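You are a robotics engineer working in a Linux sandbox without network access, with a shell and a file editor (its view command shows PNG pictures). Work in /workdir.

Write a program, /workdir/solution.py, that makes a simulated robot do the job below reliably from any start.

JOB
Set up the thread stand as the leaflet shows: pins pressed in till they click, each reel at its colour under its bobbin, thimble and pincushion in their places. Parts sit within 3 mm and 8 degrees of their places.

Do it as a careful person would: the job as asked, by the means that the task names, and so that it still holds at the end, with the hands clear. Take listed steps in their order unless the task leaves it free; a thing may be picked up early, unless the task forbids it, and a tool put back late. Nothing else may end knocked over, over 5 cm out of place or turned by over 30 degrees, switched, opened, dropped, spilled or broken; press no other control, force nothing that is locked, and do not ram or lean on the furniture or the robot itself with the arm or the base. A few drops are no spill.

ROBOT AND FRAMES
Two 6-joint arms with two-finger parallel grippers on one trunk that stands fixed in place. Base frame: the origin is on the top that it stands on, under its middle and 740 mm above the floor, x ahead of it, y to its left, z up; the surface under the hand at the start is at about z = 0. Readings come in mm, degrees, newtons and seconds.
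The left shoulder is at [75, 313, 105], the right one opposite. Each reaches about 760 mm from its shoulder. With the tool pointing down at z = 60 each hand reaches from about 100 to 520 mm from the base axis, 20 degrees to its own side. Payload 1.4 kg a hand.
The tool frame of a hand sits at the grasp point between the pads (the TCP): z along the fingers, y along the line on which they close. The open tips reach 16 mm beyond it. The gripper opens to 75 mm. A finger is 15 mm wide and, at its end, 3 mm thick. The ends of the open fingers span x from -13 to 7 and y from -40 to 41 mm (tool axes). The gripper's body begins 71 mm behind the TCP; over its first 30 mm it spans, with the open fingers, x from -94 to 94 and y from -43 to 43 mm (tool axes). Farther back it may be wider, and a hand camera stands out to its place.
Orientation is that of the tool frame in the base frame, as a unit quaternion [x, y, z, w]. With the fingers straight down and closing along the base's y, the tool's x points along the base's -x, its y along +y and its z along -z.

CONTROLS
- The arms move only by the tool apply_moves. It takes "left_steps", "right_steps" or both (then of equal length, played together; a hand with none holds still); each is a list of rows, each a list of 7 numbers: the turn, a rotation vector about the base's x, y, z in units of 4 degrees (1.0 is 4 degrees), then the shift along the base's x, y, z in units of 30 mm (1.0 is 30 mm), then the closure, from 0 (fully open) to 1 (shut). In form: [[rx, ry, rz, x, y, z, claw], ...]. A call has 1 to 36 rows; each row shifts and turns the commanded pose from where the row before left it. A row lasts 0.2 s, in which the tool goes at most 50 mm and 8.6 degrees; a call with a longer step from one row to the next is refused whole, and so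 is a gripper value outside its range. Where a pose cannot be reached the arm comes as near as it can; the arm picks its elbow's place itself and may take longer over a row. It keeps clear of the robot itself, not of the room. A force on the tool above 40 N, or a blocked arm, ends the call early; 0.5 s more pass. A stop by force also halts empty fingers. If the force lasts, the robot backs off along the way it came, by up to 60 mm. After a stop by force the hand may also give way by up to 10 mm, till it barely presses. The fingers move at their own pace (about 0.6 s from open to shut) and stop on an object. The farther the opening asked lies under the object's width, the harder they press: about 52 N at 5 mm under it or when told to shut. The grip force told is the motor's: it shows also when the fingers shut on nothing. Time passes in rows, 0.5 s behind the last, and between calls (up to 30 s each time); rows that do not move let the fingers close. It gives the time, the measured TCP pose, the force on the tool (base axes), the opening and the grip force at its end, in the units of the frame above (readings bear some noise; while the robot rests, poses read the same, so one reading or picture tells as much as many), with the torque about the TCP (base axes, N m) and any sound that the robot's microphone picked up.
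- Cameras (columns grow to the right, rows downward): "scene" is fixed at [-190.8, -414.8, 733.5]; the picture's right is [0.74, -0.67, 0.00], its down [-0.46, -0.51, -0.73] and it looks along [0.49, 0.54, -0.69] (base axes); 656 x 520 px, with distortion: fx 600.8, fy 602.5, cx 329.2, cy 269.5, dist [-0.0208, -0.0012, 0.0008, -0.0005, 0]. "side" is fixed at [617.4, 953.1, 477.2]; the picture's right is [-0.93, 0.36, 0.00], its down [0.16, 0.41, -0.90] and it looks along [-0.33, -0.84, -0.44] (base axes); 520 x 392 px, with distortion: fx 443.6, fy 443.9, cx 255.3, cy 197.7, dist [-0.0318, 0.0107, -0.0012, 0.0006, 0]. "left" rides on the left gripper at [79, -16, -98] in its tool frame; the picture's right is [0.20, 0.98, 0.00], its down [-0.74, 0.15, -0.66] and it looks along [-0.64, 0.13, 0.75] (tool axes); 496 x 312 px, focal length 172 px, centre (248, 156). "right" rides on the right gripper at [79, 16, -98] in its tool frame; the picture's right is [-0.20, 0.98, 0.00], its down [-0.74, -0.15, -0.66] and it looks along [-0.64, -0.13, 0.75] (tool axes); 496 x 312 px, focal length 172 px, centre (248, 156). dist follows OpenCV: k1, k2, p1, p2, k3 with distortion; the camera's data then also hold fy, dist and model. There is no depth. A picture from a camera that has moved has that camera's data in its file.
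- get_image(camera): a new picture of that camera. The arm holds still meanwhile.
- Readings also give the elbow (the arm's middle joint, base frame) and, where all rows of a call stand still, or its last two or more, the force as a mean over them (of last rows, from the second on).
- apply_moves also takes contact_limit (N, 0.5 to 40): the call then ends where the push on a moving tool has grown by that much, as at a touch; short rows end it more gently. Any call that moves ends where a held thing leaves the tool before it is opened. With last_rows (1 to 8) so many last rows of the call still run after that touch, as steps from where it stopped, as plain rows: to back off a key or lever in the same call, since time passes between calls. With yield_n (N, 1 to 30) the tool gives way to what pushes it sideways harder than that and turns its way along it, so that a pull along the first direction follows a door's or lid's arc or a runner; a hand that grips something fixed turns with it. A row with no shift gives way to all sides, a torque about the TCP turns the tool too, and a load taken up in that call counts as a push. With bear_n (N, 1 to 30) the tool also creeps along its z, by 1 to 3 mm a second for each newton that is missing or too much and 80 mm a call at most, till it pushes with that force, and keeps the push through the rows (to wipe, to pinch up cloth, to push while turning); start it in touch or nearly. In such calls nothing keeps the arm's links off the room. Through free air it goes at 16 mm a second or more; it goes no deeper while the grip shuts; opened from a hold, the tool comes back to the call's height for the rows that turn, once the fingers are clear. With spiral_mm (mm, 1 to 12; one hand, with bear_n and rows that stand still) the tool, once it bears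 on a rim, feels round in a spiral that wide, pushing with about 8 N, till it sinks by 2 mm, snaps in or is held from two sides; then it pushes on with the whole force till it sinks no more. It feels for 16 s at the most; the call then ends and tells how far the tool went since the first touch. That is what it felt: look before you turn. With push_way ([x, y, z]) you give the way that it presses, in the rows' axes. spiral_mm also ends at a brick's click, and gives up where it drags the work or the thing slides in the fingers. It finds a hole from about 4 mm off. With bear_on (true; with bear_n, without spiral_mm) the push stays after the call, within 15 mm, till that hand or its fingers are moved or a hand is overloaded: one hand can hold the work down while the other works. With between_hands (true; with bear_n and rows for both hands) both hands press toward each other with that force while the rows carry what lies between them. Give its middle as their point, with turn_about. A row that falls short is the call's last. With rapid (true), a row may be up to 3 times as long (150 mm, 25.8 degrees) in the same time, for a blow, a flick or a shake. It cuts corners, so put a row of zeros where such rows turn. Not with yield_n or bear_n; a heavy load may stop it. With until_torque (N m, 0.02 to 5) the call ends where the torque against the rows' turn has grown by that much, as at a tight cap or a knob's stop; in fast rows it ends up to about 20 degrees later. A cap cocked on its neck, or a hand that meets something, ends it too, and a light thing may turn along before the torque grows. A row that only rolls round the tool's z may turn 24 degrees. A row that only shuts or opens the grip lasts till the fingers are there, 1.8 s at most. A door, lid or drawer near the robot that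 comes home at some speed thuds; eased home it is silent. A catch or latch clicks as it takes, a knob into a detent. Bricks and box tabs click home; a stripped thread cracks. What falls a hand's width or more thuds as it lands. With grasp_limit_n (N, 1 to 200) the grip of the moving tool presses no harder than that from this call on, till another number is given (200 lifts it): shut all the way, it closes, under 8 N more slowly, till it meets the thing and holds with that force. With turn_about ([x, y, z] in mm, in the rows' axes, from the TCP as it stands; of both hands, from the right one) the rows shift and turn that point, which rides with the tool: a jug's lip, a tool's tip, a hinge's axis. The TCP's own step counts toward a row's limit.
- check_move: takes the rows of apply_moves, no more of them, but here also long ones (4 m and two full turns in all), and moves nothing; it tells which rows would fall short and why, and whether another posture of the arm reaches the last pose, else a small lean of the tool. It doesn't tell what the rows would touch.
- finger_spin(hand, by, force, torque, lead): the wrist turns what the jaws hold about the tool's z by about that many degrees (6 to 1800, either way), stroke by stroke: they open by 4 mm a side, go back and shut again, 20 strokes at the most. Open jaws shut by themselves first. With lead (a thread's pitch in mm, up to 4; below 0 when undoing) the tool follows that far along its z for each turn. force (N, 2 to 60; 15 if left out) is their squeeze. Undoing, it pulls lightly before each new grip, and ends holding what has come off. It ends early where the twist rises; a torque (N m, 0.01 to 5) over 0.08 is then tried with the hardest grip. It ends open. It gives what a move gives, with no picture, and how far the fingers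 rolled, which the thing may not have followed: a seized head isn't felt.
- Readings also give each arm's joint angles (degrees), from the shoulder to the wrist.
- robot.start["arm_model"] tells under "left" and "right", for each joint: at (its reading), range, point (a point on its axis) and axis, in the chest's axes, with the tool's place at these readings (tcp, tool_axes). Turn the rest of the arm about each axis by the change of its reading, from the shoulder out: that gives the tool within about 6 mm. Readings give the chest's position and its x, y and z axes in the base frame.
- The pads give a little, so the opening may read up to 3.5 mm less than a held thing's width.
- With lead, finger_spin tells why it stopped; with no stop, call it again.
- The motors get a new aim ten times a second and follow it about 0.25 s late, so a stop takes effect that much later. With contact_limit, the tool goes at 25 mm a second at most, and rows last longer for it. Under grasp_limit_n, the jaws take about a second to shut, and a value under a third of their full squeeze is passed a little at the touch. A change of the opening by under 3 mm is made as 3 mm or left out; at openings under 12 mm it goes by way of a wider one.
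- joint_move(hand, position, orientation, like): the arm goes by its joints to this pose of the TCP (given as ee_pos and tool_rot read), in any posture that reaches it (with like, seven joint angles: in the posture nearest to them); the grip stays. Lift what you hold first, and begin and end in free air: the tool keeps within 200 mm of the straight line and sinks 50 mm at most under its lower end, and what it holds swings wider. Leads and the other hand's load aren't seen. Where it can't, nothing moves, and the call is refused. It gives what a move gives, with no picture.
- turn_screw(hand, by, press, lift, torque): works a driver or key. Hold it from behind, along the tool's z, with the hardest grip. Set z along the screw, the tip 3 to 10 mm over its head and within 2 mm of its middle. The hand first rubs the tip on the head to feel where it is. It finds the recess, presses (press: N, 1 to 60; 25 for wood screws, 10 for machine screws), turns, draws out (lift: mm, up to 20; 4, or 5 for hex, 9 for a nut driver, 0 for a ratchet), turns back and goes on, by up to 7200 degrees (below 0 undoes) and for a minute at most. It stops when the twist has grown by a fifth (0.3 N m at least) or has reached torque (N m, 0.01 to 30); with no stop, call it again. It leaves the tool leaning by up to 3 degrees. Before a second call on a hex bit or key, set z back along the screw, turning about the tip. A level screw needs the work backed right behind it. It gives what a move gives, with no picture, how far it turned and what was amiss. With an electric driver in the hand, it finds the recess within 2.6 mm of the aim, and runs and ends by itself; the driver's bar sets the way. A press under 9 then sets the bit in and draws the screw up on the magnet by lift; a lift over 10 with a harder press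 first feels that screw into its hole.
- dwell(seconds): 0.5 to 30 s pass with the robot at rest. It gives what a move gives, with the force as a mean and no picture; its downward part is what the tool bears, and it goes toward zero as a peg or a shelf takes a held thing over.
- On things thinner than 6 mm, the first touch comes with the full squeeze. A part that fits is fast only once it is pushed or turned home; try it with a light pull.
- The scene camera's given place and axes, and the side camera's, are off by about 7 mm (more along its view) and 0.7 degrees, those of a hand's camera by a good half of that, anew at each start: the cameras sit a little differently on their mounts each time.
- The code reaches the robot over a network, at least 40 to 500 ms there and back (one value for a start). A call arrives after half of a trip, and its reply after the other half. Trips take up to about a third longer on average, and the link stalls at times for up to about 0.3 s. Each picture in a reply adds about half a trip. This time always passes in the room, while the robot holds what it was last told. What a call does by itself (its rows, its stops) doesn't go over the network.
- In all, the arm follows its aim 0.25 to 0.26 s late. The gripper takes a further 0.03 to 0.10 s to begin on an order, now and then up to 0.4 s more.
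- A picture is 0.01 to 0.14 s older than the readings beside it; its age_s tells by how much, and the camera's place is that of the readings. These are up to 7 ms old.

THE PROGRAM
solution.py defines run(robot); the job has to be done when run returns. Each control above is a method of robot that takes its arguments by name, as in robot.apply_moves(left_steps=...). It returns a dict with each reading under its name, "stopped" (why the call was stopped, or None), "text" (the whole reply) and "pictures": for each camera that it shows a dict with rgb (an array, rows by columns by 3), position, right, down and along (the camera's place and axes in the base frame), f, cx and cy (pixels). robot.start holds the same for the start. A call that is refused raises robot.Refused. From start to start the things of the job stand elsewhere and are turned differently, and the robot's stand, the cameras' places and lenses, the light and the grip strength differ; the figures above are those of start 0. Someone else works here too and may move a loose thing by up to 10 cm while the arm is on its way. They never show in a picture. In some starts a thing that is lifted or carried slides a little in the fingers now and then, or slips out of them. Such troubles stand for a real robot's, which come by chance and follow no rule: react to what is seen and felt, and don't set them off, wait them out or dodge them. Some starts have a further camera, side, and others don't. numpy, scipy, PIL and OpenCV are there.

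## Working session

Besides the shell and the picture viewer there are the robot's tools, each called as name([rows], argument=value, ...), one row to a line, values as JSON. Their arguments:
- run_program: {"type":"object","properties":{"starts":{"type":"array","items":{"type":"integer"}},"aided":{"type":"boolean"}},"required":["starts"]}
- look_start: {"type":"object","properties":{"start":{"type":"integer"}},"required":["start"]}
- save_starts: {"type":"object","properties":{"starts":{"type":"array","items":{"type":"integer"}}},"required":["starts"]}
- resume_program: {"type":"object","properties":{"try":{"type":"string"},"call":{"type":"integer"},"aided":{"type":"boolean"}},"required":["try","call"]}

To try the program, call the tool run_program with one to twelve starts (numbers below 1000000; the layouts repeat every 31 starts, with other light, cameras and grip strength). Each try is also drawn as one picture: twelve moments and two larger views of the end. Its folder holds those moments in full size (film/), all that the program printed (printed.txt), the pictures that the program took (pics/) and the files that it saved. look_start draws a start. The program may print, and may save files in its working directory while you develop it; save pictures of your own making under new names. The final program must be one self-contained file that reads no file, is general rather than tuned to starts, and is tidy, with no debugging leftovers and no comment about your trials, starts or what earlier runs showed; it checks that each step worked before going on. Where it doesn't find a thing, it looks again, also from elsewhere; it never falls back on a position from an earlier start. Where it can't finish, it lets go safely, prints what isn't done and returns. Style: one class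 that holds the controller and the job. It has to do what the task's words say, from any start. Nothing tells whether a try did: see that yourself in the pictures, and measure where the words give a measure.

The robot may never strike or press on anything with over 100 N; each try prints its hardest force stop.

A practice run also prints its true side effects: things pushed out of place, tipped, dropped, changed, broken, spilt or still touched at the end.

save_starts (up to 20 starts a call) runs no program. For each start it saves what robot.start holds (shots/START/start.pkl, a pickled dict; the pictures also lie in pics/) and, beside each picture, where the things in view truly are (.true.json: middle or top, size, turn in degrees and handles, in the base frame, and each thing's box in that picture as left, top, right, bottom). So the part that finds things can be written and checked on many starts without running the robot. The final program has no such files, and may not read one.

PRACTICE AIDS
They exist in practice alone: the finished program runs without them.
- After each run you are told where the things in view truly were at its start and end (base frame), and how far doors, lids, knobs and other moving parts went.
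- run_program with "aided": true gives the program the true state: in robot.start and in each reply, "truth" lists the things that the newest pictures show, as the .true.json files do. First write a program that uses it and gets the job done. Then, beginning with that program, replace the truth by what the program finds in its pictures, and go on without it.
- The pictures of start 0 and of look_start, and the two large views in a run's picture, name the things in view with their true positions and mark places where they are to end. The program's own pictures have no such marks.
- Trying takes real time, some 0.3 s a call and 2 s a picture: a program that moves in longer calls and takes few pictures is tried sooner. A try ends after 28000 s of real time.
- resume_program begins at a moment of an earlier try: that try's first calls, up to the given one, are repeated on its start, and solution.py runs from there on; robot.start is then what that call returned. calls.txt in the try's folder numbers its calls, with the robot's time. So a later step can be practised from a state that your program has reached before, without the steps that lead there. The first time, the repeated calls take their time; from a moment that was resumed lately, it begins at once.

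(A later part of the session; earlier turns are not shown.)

```bash
cd /workdir && cat src/1_filter.py
```

```text
class ThreadStandJob:
    """The controller and the job."""

    def __init__(self, robot):
        self.robot = robot
        self.random = np.random.default_rng(0)
        self.state, self.spread = np.zeros(0), np.zeros((0, 0))
        self.cameras = {name: self.add_state(np.zeros(6), [5, 5, 6] + [0.55 * DEG] * 3)
                        for name in robot.start["pictures"] if name not in SIDES}
        self.gains, self.heard = {}, ""
        self.arms = {}
        for hand in SIDES:
            joints = self.read_joints(hand, robot.start)
            self.arms[hand] = Record(
                slot=self.add_state(ARM_MEAN, ARM_SPREAD), joints=joints, command=joints.copy(), bias=np.zeros(6),
                way=np.zeros(6), gap=FULL_GAP, opening=FULL_GAP, load=None, tips_seen=0, in_step=False)
        self.bounds = np.full(len(BEARINGS), -np.inf)
        for hand, arm in self.arms.items():
            self.widen(shoulder(hand), 140)
            self.widen(self.arm_balls(hand, arm.joints)[-1, :3], 125)
        self.stand, self.holder, self.leaflet = (self.add_frame() for _ in range(3))
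        self.dots = [self.add_thing("dot", c, self.stand, place) for c, place in zip(COLOURS, DOTS)]
        self.holes = [self.add_thing("hole", c, self.stand, place) for c, place in zip(COLOURS, HOLES)]
        self.pins = [self.add_thing("pin", None, self.holder, place, f"pin {k + 1}") for k, place in enumerate(SOCKETS)]
        self.reels = [self.add_thing("reel", c) for c in COLOURS]
        self.bobbins = [self.add_thing("bobbin", c) for c in COLOURS]
        self.cushion, self.thimble = self.add_thing("pincushion"), self.add_thing("thimble")
        self.parts = self.pins + self.reels + self.bobbins + [self.cushion, self.thimble]
        self.things = self.parts + self.dots + self.holes

    # ---------------------------------------------------------------- the filter

    def add_state(self, mean, spread):
        first = len(self.state)
        self.state = np.r_[self.state, mean]
        self.spread = np.pad(self.spread, (0, len(mean)))
        self.spread[first:, first:] = np.diag(np.square(spread))
        return slice(first, len(self.state))

    def add_frame(self):
        """A place and turn on the table."""
        return Record(slot=self.add_state(np.zeros(3), np.ones(3)), known=False)

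    def set_frame(self, frame, pose, spread):
        self.state[frame.slot] = pose
        self.spread[frame.slot], self.spread[:, frame.slot] = 0, 0
        self.spread[frame.slot, frame.slot] = np.diag(np.square(spread))
        frame.known = True

    def loosen(self, frame, shift, angle=0.0):
        self.spread[frame.slot, frame.slot] += np.diag(np.square([shift, shift, angle]))

    @staticmethod
    def spread_of(frame, spread):
        return np.sqrt(np.diag(spread)[frame.slot][:2].max())

    def add_thing(self, kind, colour=None, frame=None, foot=(0, 0, 0), name=None):
        """A round thing: the middle of its foot and its axis, in a frame or in the hand that holds it."""
        own = self.add_frame() if kind not in ("dot", "hole") else None
        return Record(name=name or f"{colour or 'the'} {kind}", kind=kind, colour=colour, own=own,
                      frame=frame or own, foot=np.array(foot, float), axis=UP, hand=None, done=False,
                      radius=SIZES[kind][0], height=SIZES[kind][1], sightings=0, misses=0, tried=[])

    def frame_pose(self, frame):
        x, y, yaw = self.state[frame.slot]
        return np.array([x, y, 0.0]), turn(2, yaw)

    def in_frame(self, frame, points):
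        place, axes = self.frame_pose(frame)
        return place + points @ axes.T

    def pose_of(self, thing):
        place, axes = self.tool_pose(thing.hand) if thing.hand else self.frame_pose(thing.frame)
        return place + axes @ thing.foot, axes @ thing.axis

    def middle_of(self, thing):
        foot, axis = self.pose_of(thing)
        return foot + axis * thing.height / 2

    def error_model(self, hand, joints):
        """How the errors of the joints follow from an arm's share of the filter."""
        model = np.zeros(joints.shape + ARM_MEAN.shape)
        model[..., OFFSET] = model[..., WOBBLE] = np.eye(6)
        model[..., 1:5, SAG] = gravity(hand, joints)[..., None] * np.eye(4)
        model[..., 0, LASH] = self.arms[hand].way[0]
        return model

    def joint_error(self, hand, joints):
        return self.error_model(hand, joints) @ self.state[self.arms[hand].slot]

    def true_joints(self, hand):
        joints = self.arms[hand].joints
        return joints + self.joint_error(hand, joints)

    def motor_joints(self, hand, joints):
        return joints - self.joint_error(hand, joints - self.joint_error(hand, joints))

    def tool_pose(self, hand):
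        return forward(hand, self.true_joints(hand))

    @staticmethod
    def read_joints(hand, reply):
        """The motors' angles from the joint readings, refined by the finer reading of the TCP."""
        side, read = SIDES[hand], reply[f"{hand}_joint angles"]
        joints = np.radians([-side * read[0], read[1], read[3] - 90, read[4] - 90, side * (read[5] - 90),
                             side * read[6]])
        places, axes, tool = chain(hand, joints)
        read_tool = Rotation.from_quat(reply[f"{hand}_tool_rot"]).as_matrix()
        slope = np.r_[np.cross(axes, places[6] - places[:6]).T / 0.1, axes.T / 0.001, np.eye(6) / 0.001]
        miss = np.r_[(reply[f"{hand}_ee_pos"] - places[6]) / 0.1, spin_of(read_tool @ tool.T) / 0.001, np.zeros(6)]
        return joints + np.linalg.lstsq(slope, miss, rcond=None)[0]

    def take_readings(self, reply):
        self.reply, self.heard = reply, self.heard + str(reply.get("heard", ""))
        for hand, arm in self.arms.items():
            joints = self.read_joints(hand, reply)
            moved = joints - arm.joints
            arm.way = np.where(np.abs(moved) > 0.12 * DEG, np.sign(moved), arm.way)
            arm.joints, arm.gap = joints, reply[f"{hand}_finger_gap"]
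            if length(moved) > 0.15 * DEG:
                keep = 0.93 * np.exp(-length(moved) / (25 * DEG))
                index = np.arange(len(self.state))[arm.slot][WOBBLE]
                self.state[index] *= keep
                self.spread[index] *= keep
                self.spread[:, index] *= keep
                self.spread[index, index] += (1 - keep ** 2) * ARM_SPREAD[WOBBLE] ** 2

    def aim(self, view):
        """Sets a view's pose from the filter, and the slope of its shift and turn over the state."""
        view.slope = np.zeros((6, len(self.state)))
        if view.name in self.cameras:
            slot = self.cameras[view.name]
            view.place, view.axes = view.told[0] + self.state[slot][:3], spin(self.state[slot][3:]) @ view.told[1]
            view.slope[:, slot] = np.eye(6)
            return
        slot = self.arms[view.name].slot
        model, error = self.error_model(view.name, view.joints), self.state[slot]
        places, axes, tool = chain(view.name, view.joints + model @ error)
        mount = camera_mount(view.name)
        view.tool = places[6], tool
        view.place = places[6] + tool @ (mount[0] + error[MOUNT][:3])
        view.axes = tool @ spin(error[MOUNT][3:]) @ mount[1]
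        slope = np.r_[np.cross(axes, view.place - places[:6]).T, axes.T] @ model
        slope[:, MOUNT] = np.kron(np.eye(2), tool)
        view.slope[:, slot] = slope

    def predict(self, view, frame, point):
        """A point of a frame, or else of the view's tool, in the camera's axes, with its slope."""
        slope = view.slope.copy()
        if frame:
            place, axes = self.frame_pose(frame)
            slope[:3, frame.slot] -= np.c_[np.eye(3)[:, :2], np.cross(UP, axes @ point)]
        else:
            place, axes = view.tool
            slope[:, self.arms[view.name].slot][:, np.r_[OFFSET, SAG, LASH, WOBBLE]] = 0
        sight = place + axes @ point - view.place
        return sight @ view.axes, view.axes.T @ (np.cross(sight, slope[3:].T).T - slope[:3])

    def correct(self, view, sightings):
        """Corrects the filter by sightings of points, leaving out those that the rest contradict."""
        prior, kept = self.state.copy(), list(sightings)
        for _ in range(3):
            self.aim(view)
            if not kept:
                return kept
            slopes, misses = [], []
            for sighting in kept:
                expected, slope = self.predict(view, sighting.frame, sighting.point)
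                slopes.append(sighting.weight @ slope)
                misses.append(sighting.weight @ (sighting.seen - expected + slope @ (self.state - prior)))
            while kept:
                slope, miss = np.concatenate(slopes), np.concatenate(misses)
                trust = np.linalg.inv(slope @ self.spread @ slope.T + np.eye(len(miss)))
                pull, count = (trust @ miss).reshape(-1, 3), np.arange(len(kept))
                blocks = trust.reshape(len(kept), 3, -1, 3)[count, :, count]
                surprise = (pull * np.linalg.solve(blocks, pull[..., None])[..., 0]).sum(1)
                worst = np.argmax(surprise)
                if surprise[worst] < 20:
                    break
                del kept[worst], slopes[worst], misses[worst]
            gain = self.spread @ slope.T @ trust
            self.state = prior + gain @ miss if kept else prior
        if kept:
            spread = self.spread - gain @ slope @ self.spread
            self.spread = (spread + spread.T) / 2
        self.aim(view)
        return kept

    @staticmethod
    def sighting(view, frame, point, seen, scatter, pixels, thing=None):
        """A point of a frame, seen at a place with the given covariance and an error in pixels."""
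        sight = seen - view.place
        scatter = scatter + np.eye(3) * (pixels * (sight @ view.axes[:, 2]) / view.focal[0]) ** 2
        scatter = scatter + np.outer(sight, sight) * 0.02 ** 2
        weight = np.linalg.inv(np.linalg.cholesky(view.axes.T @ scatter @ view.axes))
        return Record(frame=frame, point=point, seen=sight @ view.axes, weight=weight, thing=thing)
```

```bash
cd /workdir && cat src/2_room.py
```

```text
    # ---------------------------------------------------------------- the room

    def solids(self, leave_out=()):
        """What stands on the table, as prisms, with the frame or thing that each belongs to."""
        found = [(None, solid) for solid in body_solids()]

        def block(frame, middle, top, half, **more):
            if frame.known:
                x, y, _ = self.in_frame(frame, np.array([*middle, 0]))
                found.append((frame, prism(x, y, top, half=half, yaw=self.state[frame.slot][2], **more)))

        block(self.stand, (0, 0), 24, (135, 73.5))
        block(self.stand, (0, 36.5), 48, (135, 37), bottom=24)
        block(self.stand, PEG[:2], 38, (0, 0), radius=5.5, bottom=24)
        block(self.holder, (0, 0), 20, (75, 45))
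        block(self.leaflet, (72, 0), 139, (72, 213), slope=1 / np.tan(LEAFLET_LEAN))
        block(self.leaflet, (190, 0), 139, (46, 213), slope=-3.0)
        for thing in self.parts:
            if thing.frame.known and not thing.hand and thing not in leave_out:
                foot, axis = self.pose_of(thing)
                x, y, z = foot + axis * thing.height / 2
                rise = abs(axis[2]) * thing.height / 2 + length(axis[:2]) * thing.radius
                half = length(axis[:2]) * thing.height / 2
                found.append((thing, prism(x, y, z + rise, thing.radius, (max(half - thing.radius / 2, 0), 0),
                                           np.arctan2(axis[1], axis[0]), z - rise)))
        return [owner for owner, _ in found], np.array([solid for _, solid in found])

    def widen(self, place, radius):
        """Takes it that no wall comes nearer to a place than a radius."""
        self.bounds = np.maximum(self.bounds, BEARINGS @ place + radius)

    def from_walls(self, balls):
        return (self.bounds - balls[..., :3] @ BEARINGS.T - balls[..., 3:]).min((-1, -2))

    def parking(self, hand):
        """The folded posture that is swung as far to the arm's own side as there is room for."""
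        postures = FOLDED + np.outer([75, 60, 45, 30, 15, 0], [SIDES[hand] * DEG, 0, 0, 0, 0, 0])
        return postures[np.argmax(np.r_[self.from_walls(self.arm_balls(hand, postures[:-1])) > 10, True])]

    @staticmethod
    def arm_balls(hand, joints):
        """Balls (x, y, z, radius) that cover an arm's links from the shoulder on; the last is for the hand."""
        places, _, tool = chain(hand, joints)
        balls = [(places[..., 1, :] + (places[..., 2, :] - places[..., 1, :]) * s, r)
                 for s, r in zip(span(0, 1, 1 / 6), (52, 40, 37, 37, 37, 52, 68))]
        balls += [(places[..., 2, :] + (places[..., 3, :] - places[..., 2, :]) * s, 48) for s in span(0.2, 1, 0.2)]
        balls += [(places[..., 6, :] + tool @ [-44, 0, z], r) for z, r in ((-205, 44), (-166, 44), (-120, 34))]
        balls += [(places[..., 6, :] + tool @ [-20, 0, -55], 105)]
        return np.stack([np.concatenate([p, np.full(p.shape[:-1] + (1,), r)], -1) for p, r in balls], -2)

    @staticmethod
    def hand_parts(hand, gap):
        """Points on the two fingers, the gripper's body and its camera, in the tool frame."""
        body = np.r_[grid(span(-92, 2, 8), span(-48, 48, 8), [-62]), grid([-92, 2], span(-48, 48, 8), [-75, -88]),
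                     grid(span(-92, 2, 8), [-48, 48], [-75, -88])]
        camera = np.r_[grid(span(63, 97, 7), span(-20, 20, 7) - 16 * SIDES[hand], [-82, -116]),
                       grid(span(0, 60, 8), [-8 * SIDES[hand]], [-112])]
        return [finger(gap, 1), finger(gap, -1), body, camera]

    @staticmethod
    def from_solids(points, balls, solids):
        """How far the points of a hand and the balls of its forearm, in several postures, are from solids."""
        links, tops = balls[:, 5:-1], solids[:, 7] + np.abs(solids[:, 8]) * solids[:, 3]
        tall = solids[tops > (links[..., 2] - links[..., 3]).min() - 40]
        least = (prism_distance(links[..., None, :3], tall) - links[..., 3:]).min((1, 2), initial=50)
        low, high = points.min(1) - 35, points.max(1) + 35
        for solid, top in zip(solids, tops):
            extent = np.hypot(solid[3], solid[4]) + solid[5]
            close = ((low[:, :2] < solid[:2] + extent) & (high[:, :2] > solid[:2] - extent)).all(1)
            close &= (low[:, 2] < top) & (high[:, 2] > solid[6])
            if close.any():
                least[close] = np.minimum(least[close], prism_distance(points[close], solid).min(1))
        return least

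    @staticmethod
    def from_arms(points, balls, far):
        """How far a hand is from its own upper arm, and hand and arm from the balls of the other arm."""
        least = (length(balls[:, 3:-1, None, :3] - far[:, :3]) - balls[:, 3:-1, None, 3] - far[:, 3]).min((1, 2))
        for ball in [*np.swapaxes(balls[:, :5], 0, 1), *np.broadcast_to(far[:, None], (len(far), len(balls), 4))]:
            close = length(ball[:, :3] - balls[:, -1, :3]) < 170 + ball[:, 3]
            apart = length(points[close, ::2] - ball[close, None, :3]).min(1) - ball[close, 3]
            least[close] = np.minimum(least[close], apart)
        return least

    def clearance(self, hand, joints, gap, floor=None, load=None, leave_out=()):
        """How far an arm, in each of several postures, stays from the table, the things and the robot.

        The fingertips may come close to a floor; the other arm counts as parked when one is given. The robot
        guards itself by its motors' readings, so the postures that these tell have to be clear of it as well.
        """
        def placed(postures, parts, step):
            place, tool = forward(hand, postures)
            return place[:, None] + np.concatenate(parts)[::step] @ np.swapaxes(tool, 1, 2), self.arm_balls(hand, postures)

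        parts, other = self.hand_parts(hand, gap), other_than(hand)
        far = self.true_joints(other) if floor is None else self.parking(other)
        if load:
            rings = grid(span(0, load.height, 6), np.arange(8) * np.pi / 4)
            parts.append(load.foot + rings[:, :1] * load.axis
                         + load.radius * np.c_[np.cos(rings[:, 1]), np.sin(rings[:, 1])] @ across(load.axis))
        points, balls = placed(self.motor_joints(hand, joints), parts[:3], 3)
        guarded = np.minimum(self.from_solids(points, balls, body_solids()),
                             self.from_arms(points, balls, self.arm_balls(other, self.motor_joints(other, far))))
        points, balls = placed(joints, parts, 2 if floor is None else 1)
        if floor is not None:
            tips = points[:, :2 * len(parts[0]), 2]
            tips[(tips > floor + 1) & (tips < floor + 10)] = floor + 10
        return np.min([0.6 * guarded + 2, points[..., 2].min(1) - min(floor or 0, 0), self.from_walls(balls),
                       self.from_solids(points, balls, self.solids(leave_out)[1]),
                       self.from_arms(points, balls, self.arm_balls(other, far))], 0)

    def leeway(self, hand, joints):
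        """How far postures are from the ends of the joints, a straight elbow and a wrist over the shoulder."""
        valid = np.isfinite(joints).all(-1)
        joints = np.nan_to_num(joints)
        motors = self.motor_joints(hand, joints) + self.arms[hand].bias
        margin = np.minimum(np.minimum(motors - LIMITS[0], LIMITS[1] - motors).min(-1), motors[..., 2] + 62 * DEG)
        wrist = chain(hand, motors)[0][..., 4, :2] - shoulder(hand)[:2]
        out = wrist[..., 0] * np.cos(motors[..., 0]) + wrist[..., 1] * np.sin(motors[..., 0])
        return np.where(valid & (out > 70), margin, -1.0)

    # ---------------------------------------------------------------- plans

    def route(self, hand, goal, margin=16):
        """The postures of a short way to a goal posture that keeps clear of everything, or None."""
        arm, start = self.arms[hand], self.true_joints(hand)
        gap = arm.gap if arm.load else max(arm.gap, arm.opening)
        ends = np.array([start, goal])
        end_places, tight = forward(hand, ends)[0], self.clearance(hand, ends, gap, load=arm.load)

        def free(joints):
            away = length(forward(hand, joints)[0][:, None] - end_places)
            needed = np.minimum(margin, (tight - 1.5 + 0.15 * away).min(1))
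            return ((self.clearance(hand, joints, gap, load=arm.load) >= needed)
                    & (self.leeway(hand, joints) > min(DEG, self.leeway(hand, ends).min() - DEG)))

        steps = np.abs(goal - start).max() / (1.5 * DEG)
        if free(np.linspace(start, goal, int(steps) + 3)).all():
            return ends
        lifts = np.zeros((11, 6))
        lifts[:, 1:4] = np.radians([[-6, 0, 0], [-12, 0, 0], [-20, 0, 0], [-30, 0, 0], [0, -10, 0], [0, -22, 0],
                                    [-14, 10, 0], [-28, 18, 0], [-42, 22, 0], [8, -20, 8], [0, -12, -14]])
        shares = self.random.uniform(-0.15, 1.15, (90, 6))
        spread = start + shares * (goal - start)
        spread[:, 0] += self.random.normal(0, 12 * DEG, 90)
        spread[:, 1:4] = self.random.uniform(np.radians([-45, -35, -40]), np.radians([15, 25, -7]), (90, 3))
        nodes = np.r_[start + lifts, goal + lifts, spread]
        nodes = np.r_[ends, nodes[free(nodes)]]
        costs = length((nodes[:, None] - nodes) * [1, 1.2, 1.2, 0.7, 0.6, 0.4]) + 0.15
        costs[0, 1] = costs[1, 0] = 0
        checked = set()
        for _ in range(250):
            before = dijkstra(costs, indices=0, return_predecessors=True)[1]
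            if before[1] < 0:
                break
            way = [1]
            while way[0]:
                way.insert(0, before[way[0]])
            for a, b in zip(way, way[1:]):
                if (a, b) not in checked:
                    steps = np.abs(nodes[b] - nodes[a]).max() / (1.5 * DEG)
                    if not free(np.linspace(nodes[a], nodes[b], int(steps) + 3)).all():
                        costs[a, b] = costs[b, a] = 0
                        break
                    checked.add((a, b))
            else:
                return nodes[way]
        return None

    @staticmethod
    def floor_under(thing, foot, axis):
        return foot[2] + min(axis[2] * thing.height, 0) - thing.radius * length(axis[:2])

    def holds(self, thing, foot, axis):
        """The ways to take a thing: the tool's axes by hold and yaw, and its foot and axis in the tool frame."""
        if axis[2] > 0.7:
            tilts, height, below = TILTS, GRIPS[thing.kind][1], foot
            tools = attitude(YAWS, tilts[:, None])
        else:
            tilts, height = np.tile(TILTS, 2), max(thing.radius - 9, 1.6)
            below = (foot + axis * GRIPS[thing.kind][2]) * [1, 1, 0] + self.floor_under(thing, foot, axis) * UP
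            tools = attitude(np.arctan2(axis[1], axis[0]) + np.repeat([0, np.pi], len(TILTS)), tilts)[:, None]
        up = tools[:, 0, 2]
        pad = np.c_[-3 + 6 * np.clip(tilts / (40 * DEG), -1, 1), np.zeros_like(tilts), np.full(len(tilts), 11)]
        lowest = np.minimum(up @ [7, 0, 16], up @ [-13, 0, 16])
        feet = pad - up * (height + (pad * up).sum(1) - lowest)[:, None] + (foot - below) @ tools[:, 0]
        return tools, feet, axis @ tools[:, 0]

    @staticmethod
    def foot_first(thing, foot, axis):
        """Of a held thing whose ends are alike, counts the end that points out of the fingers as its foot."""
        flip = (axis[..., 2:] > 0) & (thing.kind in ("reel", "bobbin"))
        return foot + flip * axis * thing.height, np.where(flip, -axis, axis)

    def stances(self, hand, thing, tools, feet, foot, floor, rise, gap):
        """The cost of each hold and yaw for having a thing's foot at a place, and for lifting it off."""
        places = foot - (tools @ feet[:, None, :, None])[..., 0]
        low, high = inverse(hand, places, tools), inverse(hand, places + rise * UP, tools)
        leeway = np.minimum(self.leeway(hand, low), self.leeway(hand, high))
        good, cost = leeway > 2.5 * DEG, np.full(leeway.shape, np.inf)
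        if good.any():
            beneath = [part for part in self.parts if part.done and length((self.pose_of(part)[0] - foot)[:2]) < 5]
            batches = np.array_split(np.r_[low[good], high[good]], good.sum() // 100 + 1)
            clear = np.concatenate([self.clearance(hand, joints, gap, floor, leave_out=[thing, *beneath])
                                    for joints in batches]).reshape(2, -1).min(0)
            cost[good] = (np.where(clear > 1.5, np.maximum(10 - clear, 0) ** 2 / 6, np.inf)
                          + np.maximum(7 - leeway[good] / DEG, 0) ** 2 / 12
                          + (low[good, 4] / (45 * DEG)) ** 2 + (low[good, 5] / (110 * DEG)) ** 2
                          + (np.maximum(-low[good, 2] - 30 * DEG, 0) / (25 * DEG)) ** 2)
        for used, tool, place in thing.tried:
            if used == hand and length(place - foot) < 15:
                cost += 8 * np.exp(-((tools - tool) ** 2).sum((-1, -2)) / 0.3)
        return cost

    def seatings(self, hand, thing, feet, ups, seat):
        """The costs and tool axes, by hold and yaw, for seating a thing with a direction of the tool upward."""
        tools, foot = turn(2, YAWS) @ (uprighting(ups @ DOWN) @ DOWN)[:, None], self.in_frame(seat.frame, seat.point)
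        return self.stances(hand, thing, tools, feet, foot, foot[2] if seat.entry else 0, seat.rise,
                            GRIPS[thing.kind][0] + 12), tools

    def plan(self, thing, foot, axis, seat):
        """The best hand, tool axes and hold for taking a thing to a seat, if need be by way of the table."""
        (tools, feet, axes), options = self.holds(thing, foot, axis), []
        held_feet, held_axes = self.foot_first(thing, feet, axes)
        awkward = ((np.arctan2(-held_axes[:, 0], -held_axes[:, 2]) - 10 * DEG) / (25 * DEG)) ** 2
        for hand in SIDES:
            take = self.stances(hand, thing, tools, feet, foot, self.floor_under(thing, foot, axis),
                                self.lift(thing, axis), GRIPS[thing.kind][0] + 16)
            usable = np.flatnonzero(np.isfinite(take).any(1))
            if len(usable):
                give = self.seatings(hand, thing, held_feet[usable], held_axes[usable], seat)[0].min(1)
                detour = np.inf if thing.kind == "pin" and axis[2] > 0.7 else DETOUR
                cost = take[usable] + (np.minimum(give, detour) + np.minimum(awkward[usable], 20))[:, None]
                i, j = np.unravel_index(cost.argmin(), cost.shape)
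                options.append(Record(cost=cost[i, j], hand=hand, tool=tools[usable[i], j], hold=feet[usable[i]]))
        return min(options, key=lambda option: option.cost, default=Record(cost=np.inf))

    @staticmethod
    def lift(thing, axis):
        """How far over its grip the hand stays while it travels."""
        return max(thing.height + 12, 52) - GRIPS[thing.kind][1] if axis[2] > 0.7 else 45

    def free_spots(self, hand, goal):
        """Clear places on the table in easy reach of a hand, well apart, those near a goal first."""
        spots, chosen = grid(span(130, 430, 25), span(-420, 420, 25), [0]), []
        room = prism_distance(spots[:, None], self.solids()[1], flat=True).min(1)
        room = np.minimum(room, (self.bounds - spots @ BEARINGS.T).min(1) - 100)
        cost = (length(spots - goal) + 2 * np.abs(length(spots - shoulder(hand)) - 300) - 4 * np.minimum(room, 90))
        for spot in spots[room > 40][np.argsort(cost[room > 40])]:
            if len(chosen) < 10 and all(length(spot - other) > 70 for other in chosen):
                chosen.append(spot)
        return chosen
```

```bash
cd /workdir && cat src/3_vision.py
```

```text
    # ---------------------------------------------------------------- pictures

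    def view_of(self, name, picture):
        """A picture with its camera's data, white-balanced on the table."""
        view = Record(name=name, focal=np.array([picture["f"], picture.get("fy", picture["f"])]),
                      centre=np.array([picture["cx"], picture["cy"]]) - 0.5,
                      lens=np.array(picture.get("dist", np.zeros(5))), maps={},
                      told=(picture["position"], np.stack([picture[k] for k in ("right", "down", "along")], 1)),
                      joints=self.arms[name].joints if name in SIDES else None)
        self.aim(view)
        image = picture["rgb"].astype(np.float32)
        tables = self.gains.setdefault(name, [])
        if len(tables) < 7:
            colours = sample(image, project(view, grid(span(40, 460, 12), span(-600, 600, 12), [0]))[None])[0]
            colours = colours[(colours.max(1) > 90) & (colours.min(1) > 0.6 * colours.max(1))]
            tables.append(np.median(colours, 0) if len(colours) > 30 else TABLE_COLOUR)
        view.image = image * (TABLE_COLOUR / np.median(tables, 0)).astype(np.float32)
        view.size = np.array(image.shape[1::-1])
        self.mask_arms(view)
        return view

    def mask_arms(self, view):
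        """Marks the pixels that the arms cover. The camera's own fingers are kept apart."""
        view.arms, view.fingers = np.zeros(view.image.shape[:2], np.uint8), {}
        corners = unit(grid([-1, 0, 1], [-1, 0, 1], [-1, 0, 1]))
        for hand, arm in self.arms.items():
            joints = self.true_joints(hand)
            place, tool = forward(hand, joints)
            parts = [project(view, place + part[::3] @ tool.T) for part in self.hand_parts(hand, arm.gap)]
            balls = self.arm_balls(hand, joints)[:-1]
            if hand == view.name:
                for side in (1, -1):
                    edge = project(view, place + finger(arm.gap, side) @ tool.T)
                    view.fingers[side] = paint(np.zeros_like(view.arms), edge, margin=1)
                parts, balls = parts[2:3], balls[:5]
            for pixels in parts:
                paint(view.arms, pixels, margin=0 if hand == view.name else 5)
            for ball in balls:
                paint(view.arms, project(view, ball[:3] + corners * ball[3]), margin=3)

    def class_map(self, view, label):
        """One where a pixel belongs to a colour class, minus one elsewhere."""
        if not view.maps:
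            view.maps["hsv"] = cv2.split(cv2.cvtColor(view.image / 255, cv2.COLOR_RGB2HSV))
        if label not in view.maps:
            hue, saturation, value = view.maps["hsv"]
            blueness = (view.image[..., 2] - view.image[..., 0]) / (255 * value + 5)
            if label in HUES:
                low, high, least = HUES[label]
                inside = ((hue - low) % 360 < high - low) & (saturation > least) & (value > 0.12)
            elif label in ("white", "steel"):
                inside = (blueness > -0.105) & (saturation < 0.3) & (value > (0.5 if label == "white" else 0.2))
            elif label == "table":
                inside = (blueness < -0.09) & (saturation < 0.36) & (value > 0.3)
            elif label in ("dull", "odd"):
                inside = (np.maximum(self.class_map(view, "table"), self.class_map(view, "wood")) > 0) ^ (label == "odd")
            elif label == "dark":
                inside = (value < 0.42) & (blueness > -0.3)
            else:
                inside = value < 0.68 * cv2.blur(value, (15, 15))
            view.maps[label] = np.where(inside, 1, -1).astype(np.float32)
        return view.maps[label]

    def clear_of(self, view, thing, foot, axis, owners, solids):
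        """One where nothing is expected between the camera and a thing, zero elsewhere."""
        hidden, middle = view.arms.copy(), foot + axis * thing.height / 2
        if view.fingers:
            place, tool = view.tool
            gap, local, eye = self.arms[view.name].gap, (middle - place) @ tool, (view.place - place) @ tool
            for side, mask in view.fingers.items():
                if max(side * local[1], side * eye[1]) > gap / 2 - 1:
                    hidden |= mask
            load = self.arms[view.name].load
            if load and load is not thing:
                for _, _, pixels in self.outline(view, load, *self.pose_of(load)):
                    paint(hidden, pixels, margin=3)
        steps = span(0.02, 1.4, 0.02)
        line = view.place + steps[:, None] * (middle - view.place)
        apart = prism_distance(line[:, None], solids, flat=True)
        near = prism_distance(line[:, None], solids).min(0) < thing.height / 2 + thing.radius + 12
        ahead = steps[apart.argmin(0)] < 0.99
        for k in np.flatnonzero(near & ahead & (solids[:, 7] > min(foot[2], middle[2]) + 2)):
            inside = apart[np.searchsorted(steps, 0.995), k] < 0
            if owners[k] is not thing and not (inside and solids[k, 7] < middle[2]):
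                paint(hidden, project(view, prism_corners(solids[k])), margin=1)
        return (1 - hidden).astype(np.float32)

    @staticmethod
    def outline(view, thing, foot, axis):
        """A thing's parts from the farthest to the nearest: class, points on its rings, their pixels."""
        angles = np.arange(32) * np.pi / 16
        circle = 1.003 * np.c_[np.cos(angles), np.sin(angles)] @ across(axis)
        parts = []
        for label, rings in BARE.get(thing.kind, []) * bool(axis[2] < 0.7 or thing.kind == "pin" and thing.hand) \
                + SHAPES[thing.kind]:
            points = np.concatenate([foot + axis * z + circle * radius for radius, z in rings])
            parts.append((thing.colour if label == "own" else label, points, project(view, points)))
        return parts[::1 if axis @ (view.place - foot) > thing.height / 2 else -1]

    def locate(self, view, thing, foot, axis, reach, clear):
        """Slides a thing's colour template over the picture, by up to reach pixels."""
        parts = self.outline(view, thing, foot, axis)
        pixels = np.concatenate([p for _, _, p in parts])
        if not np.isfinite(pixels).all() or np.ptp(pixels, axis=0).max() > 250:
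            return Record(foot=foot, quality=0.0, visible=0.0)
        corner = np.floor(pixels.min(0)) - 4
        size = (np.ceil(pixels.max(0)) + 5 - corner).astype(int)
        canvas = np.zeros(size[::-1] * 3, np.uint8)
        for k, (_, _, outline) in enumerate(parts):
            paint(canvas, (outline - corner) * 3 + 1, k + 1)
        body = (canvas > 0).astype(np.uint8)
        ring = cv2.dilate(body, np.ones((21, 21), np.uint8)) - cv2.dilate(body, np.ones((7, 7), np.uint8))
        labels = list(dict.fromkeys(label for label, _, _ in parts if label))
        regions = [(label, 0.7 / len(labels), np.isin(canvas, [k + 1 for k, p in enumerate(parts) if p[0] == label]))
                   for label in labels] + [({"pincushion": "red", "thimble": "odd"}.get(thing.kind, labels[0]), -0.3, ring)]
        reach = int(np.ceil(reach))
        shift = np.c_[np.eye(2), reach - corner]

        def crop(image):
            return cv2.warpAffine(image, shift, tuple(map(int, size + 2 * reach)), flags=cv2.INTER_NEAREST)

        clear, score, visible = crop(clear), 0, 0
        for label, weight, region in regions:
            template = cv2.resize(region.astype(np.float32), tuple(map(int, size)), interpolation=cv2.INTER_AREA)
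            template /= max(template.sum(), 1e-3)
            score = score + weight * cv2.matchTemplate(crop(self.class_map(view, label)) * clear, template,
                                                       cv2.TM_CCORR)
            visible = visible + abs(weight) * cv2.matchTemplate(clear, template, cv2.TM_CCORR)
        offsets = grid(*[np.arange(-reach, reach + 1)] * 2)[:, ::-1]
        quality = ((score + 0.03) / (visible + 0.06)).ravel()
        best = np.argmax(quality - 0.05 * (length(offsets) / reach) ** 2)
        middle = foot + axis * thing.height / 2
        depth = (middle - view.place) @ view.axes[:, 2]
        moved = view.place + ray(view, project(view, middle) + offsets[best]) * depth - middle
        return Record(foot=foot + moved, quality=quality[best], visible=min(visible.ravel()[best], 1.0),
                      expected=visible[reach, reach])

    def contour(self, view, thing, foot, axis, clear):
        """Points on a thing's visible edges, with the edges' normals in the picture."""
        points, normals, covers = [], [], []
        for _, rings, pixels in self.outline(view, thing, foot, axis)[::-1]:
            if not np.isfinite(pixels).all():
                continue
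            hull = cv2.convexHull(pixels.astype(np.float32), returnPoints=False)[:, 0]
            loop = np.r_[hull, hull[0]]
            sides = np.diff(pixels[loop], axis=0)
            arc = np.r_[0, np.cumsum(length(sides))]
            at = np.linspace(0, arc[-1], int(np.clip(arc[-1] / 2.5, 12, 48)), endpoint=False)
            side = np.clip(np.searchsorted(arc, at, "right") - 1, 0, len(sides) - 1)
            share = (at - arc[side]) / np.maximum(length(sides[side]), 1e-6)
            edge = rings[loop[side]] + share[:, None] * (rings[loop[side + 1]] - rings[loop[side]])
            outward, where = unit(sides[:, ::-1] * [1, -1]), project(view, edge)
            keep = np.ones(len(at), bool)
            for normal, level in covers:
                keep &= (where @ normal.T - level).max(1) > 1.0
            probes = where[:, None] + outward[side][:, None] * np.array([-1.0, 0, 1.5])[:, None]
            keep &= sample(clear, probes).min(1) > 0.5
            points.append(edge[keep])
            normals.append(outward[side][keep])
            covers.append((outward, (outward * pixels[hull]).sum(1)))
        return (np.concatenate(points), np.concatenate(normals)) if points else (np.zeros((0, 3)), np.zeros((0, 2)))

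    @staticmethod
    def trace(view, pixels, normals, reach):
        """The strongest change of colour near each pixel, along its normal: its offset and its strength."""
        steps = np.arange(-reach - 1, reach + 1.01, 0.5)
        profile = sample(view.image, pixels[:, None] + normals[:, None] * steps[:, None])
        change = length(profile[:, 2:] - profile[:, :-2])
        peaks = (change[:, 1:-1] >= change[:, :-2]) & (change[:, 1:-1] >= change[:, 2:])
        best = np.argmax(peaks * np.sqrt(change[:, 1:-1]) * np.exp(-0.5 * (steps[2:-2] / reach) ** 2), 1)
        rows = np.arange(len(pixels))
        before, peak, after = (change[rows, best + k] for k in range(3))
        offset = steps[2 + best] + np.clip(0.25 * (after - before) / np.maximum(2 * peak - before - after, 1e-3),
                                           -0.25, 0.25)
        return offset, np.clip((peak - 4) / 14, 0, 1) * peaks[rows, best]

    def fit(self, view, thing, foot, axis, clear, slack, pivot):
        """Fits a thing's edges. Each row of slack is a likely shift and turn about the pivot."""
        def posed(amounts):
            twist = amounts @ slack
            return pivot + twist[:3] + spin(twist[3:]) @ (foot - pivot), spin(twist[3:]) @ axis

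        amounts = np.zeros(len(slack))
        for reach in (2.5, 1.5, 1.5):
            points, normals = self.contour(view, thing, *posed(amounts), clear)
            if len(points) < 7:
                return None
            pixels = project(view, points)
            offset, strength = self.trace(view, pixels, normals, reach)
            nudged = points + 0.01 * (slack[:, None, :3] + np.cross(slack[:, None, 3:], points - pivot))
            slope = ((project(view, nudged) - pixels) * normals).sum(-1).T / 0.01
            step, noise = np.zeros(len(slack)), 0.3 * np.sqrt(max(len(points) / 14, 1))
            for width in (reach, 0.8, 0.5, 0.5):
                weight = strength / (1 + ((offset - slope @ step) / width) ** 2) / noise ** 2
                scatter = np.linalg.inv(slope.T * weight @ slope + np.eye(len(slack)))
                step = scatter @ (slope.T * weight @ offset - amounts)
            amounts = amounts + step
        foot, axis = posed(amounts)
        lever = slack[:, :3] + np.cross(slack[:, 3:], foot + axis * thing.height / 2 - pivot)
        return Record(foot=foot, axis=axis, scatter=lever.T @ scatter @ lever, amounts=amounts,
                      support=np.mean(strength * (np.abs(offset - slope @ step) < 0.7)))

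    def measure(self, view, thing, foot, axis, reach, room):
        """Looks for a standing thing near an expected pose; gives how well it matched and the fit, if any."""
        clear = self.clear_of(view, thing, foot, axis, *room)
        match = self.locate(view, thing, foot, axis, reach, clear)
        if match.visible < 0.4 or match.quality < 0.45:
            return match, None
        middle = match.foot + axis * thing.height / 2
        sight = middle - view.place
        slack = np.zeros((5, 6))
        slack[:2, :3], slack[2, :3] = across(unit(sight)) * length(sight) * 4 / view.focal[0], 0.06 * sight
        slack[3:, 3:] = across(axis) * DEG
        fit = self.fit(view, thing, match.foot, axis, clear, slack, middle)
        return match, fit if fit and fit.support > 0.35 and abs(fit.amounts[2]) < 4 else None

    def sighting_of(self, view, thing, fit):
        play = 2.5 if thing.done and thing.kind != "pin" else 0.0
        return self.sighting(view, thing.frame, thing.foot + thing.axis * thing.height / 2,
                             fit.foot + fit.axis * thing.height / 2, fit.scatter + np.eye(3) * play ** 2,
                             0.45 if thing.own else 0.25, thing)

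    def see(self, view, sought=None):
        """Corrects the filter by the known things in a picture and looks for those that are missing."""
        prior, sightings, tried, absent, kept = (self.state.copy(), self.spread.copy()), [], {}, {}, []
        for _ in range(3):
            room, count = self.solids(), len(sightings)
            for k, thing in enumerate(self.things):
                if not thing.frame.known or thing.hand or any(s.thing is thing for s in sightings):
                    continue
                local, slope = self.predict(view, thing.frame, thing.foot + thing.axis * thing.height / 2)
                pixel = project(view, self.middle_of(thing))
                scale = view.focal[0] / max(local[2], 1)
                if not (np.abs(pixel - view.size / 2) < view.size / 2).all() or scale * thing.radius < 1.6:
                    continue
                lateral = np.c_[np.eye(2), -local[:2] / local[2]] @ slope
                doubt = 3 * np.sqrt(np.linalg.eigvalsh(lateral @ self.spread @ lateral.T)[-1]) + 2
                if doubt > min({"hole": 14, "pin": 22}.get(thing.kind, 120), 0.6 * tried.get(k, np.inf)):
                    continue
                tried[k] = doubt
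                match, fit = self.measure(view, thing, *self.pose_of(thing), min(doubt * scale + 1, 70), room)
                absent[k] = match.visible > 0 and match.expected > 0.7 and match.quality < 0.3
                if fit:
                    sightings.append(self.sighting_of(view, thing, fit))
            if len(sightings) == count:
                break
            self.state, self.spread = prior[0].copy(), prior[1].copy()
            kept = self.correct(view, sightings)
            marks = [s for s in kept if s.frame is self.stand]
            if 0 < len(marks) < 3 and self.spread_of(self.stand, prior[1]) > 12:
                self.state, self.spread = prior[0].copy(), prior[1].copy()
                kept = self.correct(view, [s for s in kept if s.frame is not self.stand])
        view.seen = [sighting.thing for sighting in kept]
        for k in tried:
            thing = self.things[k]
            if thing in view.seen:
                thing.sightings, thing.misses = thing.sightings + (view.name in SIDES), 0
                if thing.sightings:
                    self.widen(self.middle_of(thing), 200)
            elif absent[k] or thing is sought or any(s.thing is thing for s in sightings):
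                thing.misses += 1
        self.discover(view)
        view.maps.clear()

    def discover(self, view):
        """Looks all over a picture for loose things whose place is unknown or in doubt."""
        wanted = [t for t in self.parts if t.frame is t.own and not t.hand and t not in view.seen
                  and (t.misses or not t.frame.known or view.name in SIDES and t.sightings < 2)]
        if not wanted or not self.leaflet.known:
            return
        owners, solids = room = self.solids(wanted)
        covered = view.arms.copy()
        for solid in solids:
            paint(covered, project(view, prism_corners(solid)), margin=2)
        for mask in view.fingers.values():
            covered |= mask
        table = self.class_map(view, "table") > 0
        for thing in wanted:
            label = thing.colour or {"pincushion": "red", "thimble": "steel"}.get(thing.kind, "brass")
            rivals = [t for t in self.parts if (t.colour or "red") == label and t.kind not in ("pin", "thimble")]
            blobs = ((self.class_map(view, label) > 0) & (covered == 0)).astype(np.uint8)
            _, _, stats, centres = cv2.connectedComponentsWithStats(blobs)
            best = None
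            for stat, centre in zip(stats[1:], centres[1:]):
                foot = at_height(view, centre, thing.height * 0.6) * [1, 1, 0]
                scale = view.focal[0] / max((foot - view.place) @ view.axes[:, 2], 1)
                if not (foot[0] > -130 and min(length(foot - shoulder(h)) for h in SIDES) < 700 and scale * thing.radius > 2.5
                        and 0.1 < stat[4] / (scale ** 2 * 2 * thing.radius * thing.height) < 6):
                    continue
                around = project(view, foot + unit(grid([-1, 0, 1], [-1, 0, 1], [0])) * (thing.radius + 22))[None]
                if sample(table.astype(np.float32), around).mean() < 0.3:
                    continue
                reach = scale * thing.radius + 2
                match, fit = self.measure(view, thing, foot, UP, reach, room)
                if not fit or match.quality < 0.6 or match.visible < 0.7:
                    continue
                others = [self.locate(view, rival, at_height(view, centre, rival.height * 0.6) * [1, 1, 0], UP, reach,
                                      1 - view.arms.astype(np.float32)) for rival in rivals if rival is not thing]
                fit.score = match.quality + fit.support
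                if all(other.quality < match.quality for other in others) and (not best or fit.score > best.score):
                    best = fit
            if best:
                thing.foot, thing.axis, thing.sightings, thing.misses = np.zeros(3), UP, int(view.name in SIDES), 0
                place = at_height(view, project(view, best.foot + UP * thing.height / 2), thing.height / 2)
                self.set_frame(thing.own, [place[0], place[1], 0], [40, 40, DEG])
                self.correct(view, [self.sighting_of(view, thing, best)])
                view.seen.append(thing)
                for _, _, pixels in self.outline(view, thing, *self.pose_of(thing)):
                    paint(covered, pixels, margin=3)

    def search(self, views, pattern, low, high, yaws):
        """The pose (x, y, yaw) at which a pattern of (class, weight, points) matches the views best."""
        cell, origin = 3.0, np.array(low) - 330.0
        xs, ys = (np.arange(a, b + 350, 5 * cell) + 2 * cell for a, b in zip(origin, high))
        shape = 5 * len(xs), 5 * len(ys)
        layers = [(np.zeros(shape, np.float32), np.array(points, float)[:, :2]) for _, _, points in pattern]
        for view in views:
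            for (layer, _), (label, weight, points) in zip(layers, pattern):
                votes = self.class_map(view, label) * view.clear
                if label not in ("wood", "dark", "table"):
                    votes = cv2.dilate(np.maximum(votes, 0), np.ones((3, 3)))
                pixels = project(view, grid(xs, ys, [points[0][2]])).reshape(len(xs), len(ys), 2)
                layer += sample(votes, cv2.resize(pixels.astype(np.float32), shape[::-1])) * weight / len(points)
            view.maps.clear()

        def scores(places, yaw, blurred):
            total = 0
            for layer, (_, points) in zip(blurred, layers):
                index = np.round((places[:, None] + points @ turn(2, yaw)[:2, :2].T - origin) / cell).astype(int)
                total = total + layer[index[..., 0], index[..., 1]].sum(1)
            return total

        def best_of(places, angles, blurred):
            table = np.array([scores(places, yaw, blurred) for yaw in angles])
            return sorted(((row.max(), *places[row.argmax()], yaw) for row, yaw in zip(table, angles)), reverse=True)

        rough = best_of(grid(span(low[0], high[0], 12), span(low[1], high[1], 12)), yaws,
                        [cv2.blur(layer, (5, 5)) for layer, _ in layers])
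        sharp = [cv2.blur(layer, (2, 2)) for layer, _ in layers]
        _, *pose = max(best_of(grid(x + span(-12, 12, 2), y + span(-12, 12, 2)), yaw + span(-4, 4, 1) * DEG,
                                   sharp)[0] for _, x, y, yaw in rough[:10])
        return np.array(pose)

    def find_furniture(self, views, frames):
        """Finds the leaflet, the stand or the pins' holder by their colours and shapes."""
        def patch(label, weight, aside, heights):
            return [(label, weight / len(heights),
                     grid([b * np.sin(LEAFLET_LEAN)], -span(*aside, 25), [round(b * np.cos(LEAFLET_LEAN))]))
                    for b in heights]

        def border(half_x, half_y, z):
            return np.r_[grid(span(-half_x, half_x, 25), [-half_y, half_y], [z]),
                         grid([-half_x, half_x], span(-half_y, half_y, 25), [z])]

        for frame in frames:
            owners, solids = self.solids()
            for view in views:
                self.aim(view)
                hidden = view.arms.copy()
                for mask in view.fingers.values():
                    hidden |= mask
                for owner, solid in zip(owners, solids):
                    if owner is None or owner is self.stand and frame is not owner:
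                        paint(hidden, project(view, prism_corners(solid)), margin=3)
                view.clear = 1 - hidden
            if frame is self.stand:
                pattern = [("wood", 1, border(129, 67, 4)), ("wood", 1, border(129, 67, 24)),
                           ("wood", 1, border(129, 30, 48) + [0, 37, 0]), ("wood", -0.7, border(165, 105, 24))]
                pattern += [(c, 0.25, [dot // 1]) for c, dot in zip(COLOURS, DOTS)]
                pose = self.search(views, pattern, (100, -420), (560, 420), np.arange(0, 360, 5) * DEG)
                self.set_frame(frame, pose, [20, 20, 4 * DEG])
            elif frame is self.holder:
                pins = [pin.foot for pin in self.pins if pin.frame is frame and not pin.hand]
                pattern = [("dark", 1, border(70, 40, 20)), ("dark", 1, border(70, 40, 4)),
                           ("dark", -1, border(100, 70, 20))]
                pattern += [("brass", len(pins) / 9, np.array(pins) * [1, 1, 0] + UP * z) for z in (24, 48, 72) if pins]
                pose = self.search(views, pattern, (60, -650), (680, 450), np.arange(0, 360, 5) * DEG)
                spread = 4 if any(view.name in SIDES for view in views) else 20
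                self.set_frame(frame, pose, [spread, spread, 2.5 * DEG])
            else:
                pattern = (patch("wood", 2, (62, 188), (34, 64, 95)) + patch("wood", 1, (-65, 15), (34, 64))
                           + patch("wood", 0.4, (-175, -135), (190,)) + patch("wood", -1, (-90, 200), (10, 125))
                           + patch("table", -1, (-195, 195), (10, 125, 285)))
                pose = self.search(views, pattern, (280, -480), (780, 480), np.arange(-80, 81, 4) * DEG)
                self.set_frame(frame, pose, [10, 10, 3 * DEG])
            self.widen(self.frame_pose(frame)[0], 200)

    def calibrate_camera(self, view):
        """Finds where a hand's camera sits on its mount from the tips of the open fingers."""
        arm, grey = self.arms[view.name], view.image.mean(-1)
        place, tool = view.tool
        sightings = []
        for side in (-1, 1):
            nominal = tip = np.array([7, side * (arm.gap / 2 + 1.45), 16.0])
            for half in (16, 7, 7):
                z, y = np.mgrid[half:-half - 0.01:-0.25, -half:half + 0.01:0.25]
                patch = sample(grey, project(view, place + (tip + np.stack([0 * y, y, z], -1)) @ tool.T))
                ground, black = np.percentile(patch, [70, 2])
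                cover = np.clip((ground - patch) / max(ground - black, 1), 0, 1)
                _, blobs = cv2.connectedComponents((cover > 0.5).astype(np.uint8))
                own = blobs == 1 + np.argmax(np.bincount(blobs[-1], minlength=2)[1:])
                own = cv2.dilate(own.astype(np.uint8), np.ones((9, 9), np.uint8))
                width = np.clip((cover - 0.15) / 0.7, 0, 1) * own
                row = np.argmax(width.sum(1) > 4.8)
                if row == 0 or ground < 100:
                    return
                end = np.interp(4.8, width.sum(1)[row - 1:row + 1], z[row - 1:row + 1, 0])
                tip = tip + [0, np.average(y, weights=width * (z > end - 3)), end]
            if np.std(patch[own == 0]) > 14:
                return
            seen = place + tool @ tip
            sightings.append(self.sighting(view, None, nominal, seen, np.outer(*[seen - view.place] * 2), 0.4))
        arm.tips_seen += len(self.correct(view, sightings)) == 2
```

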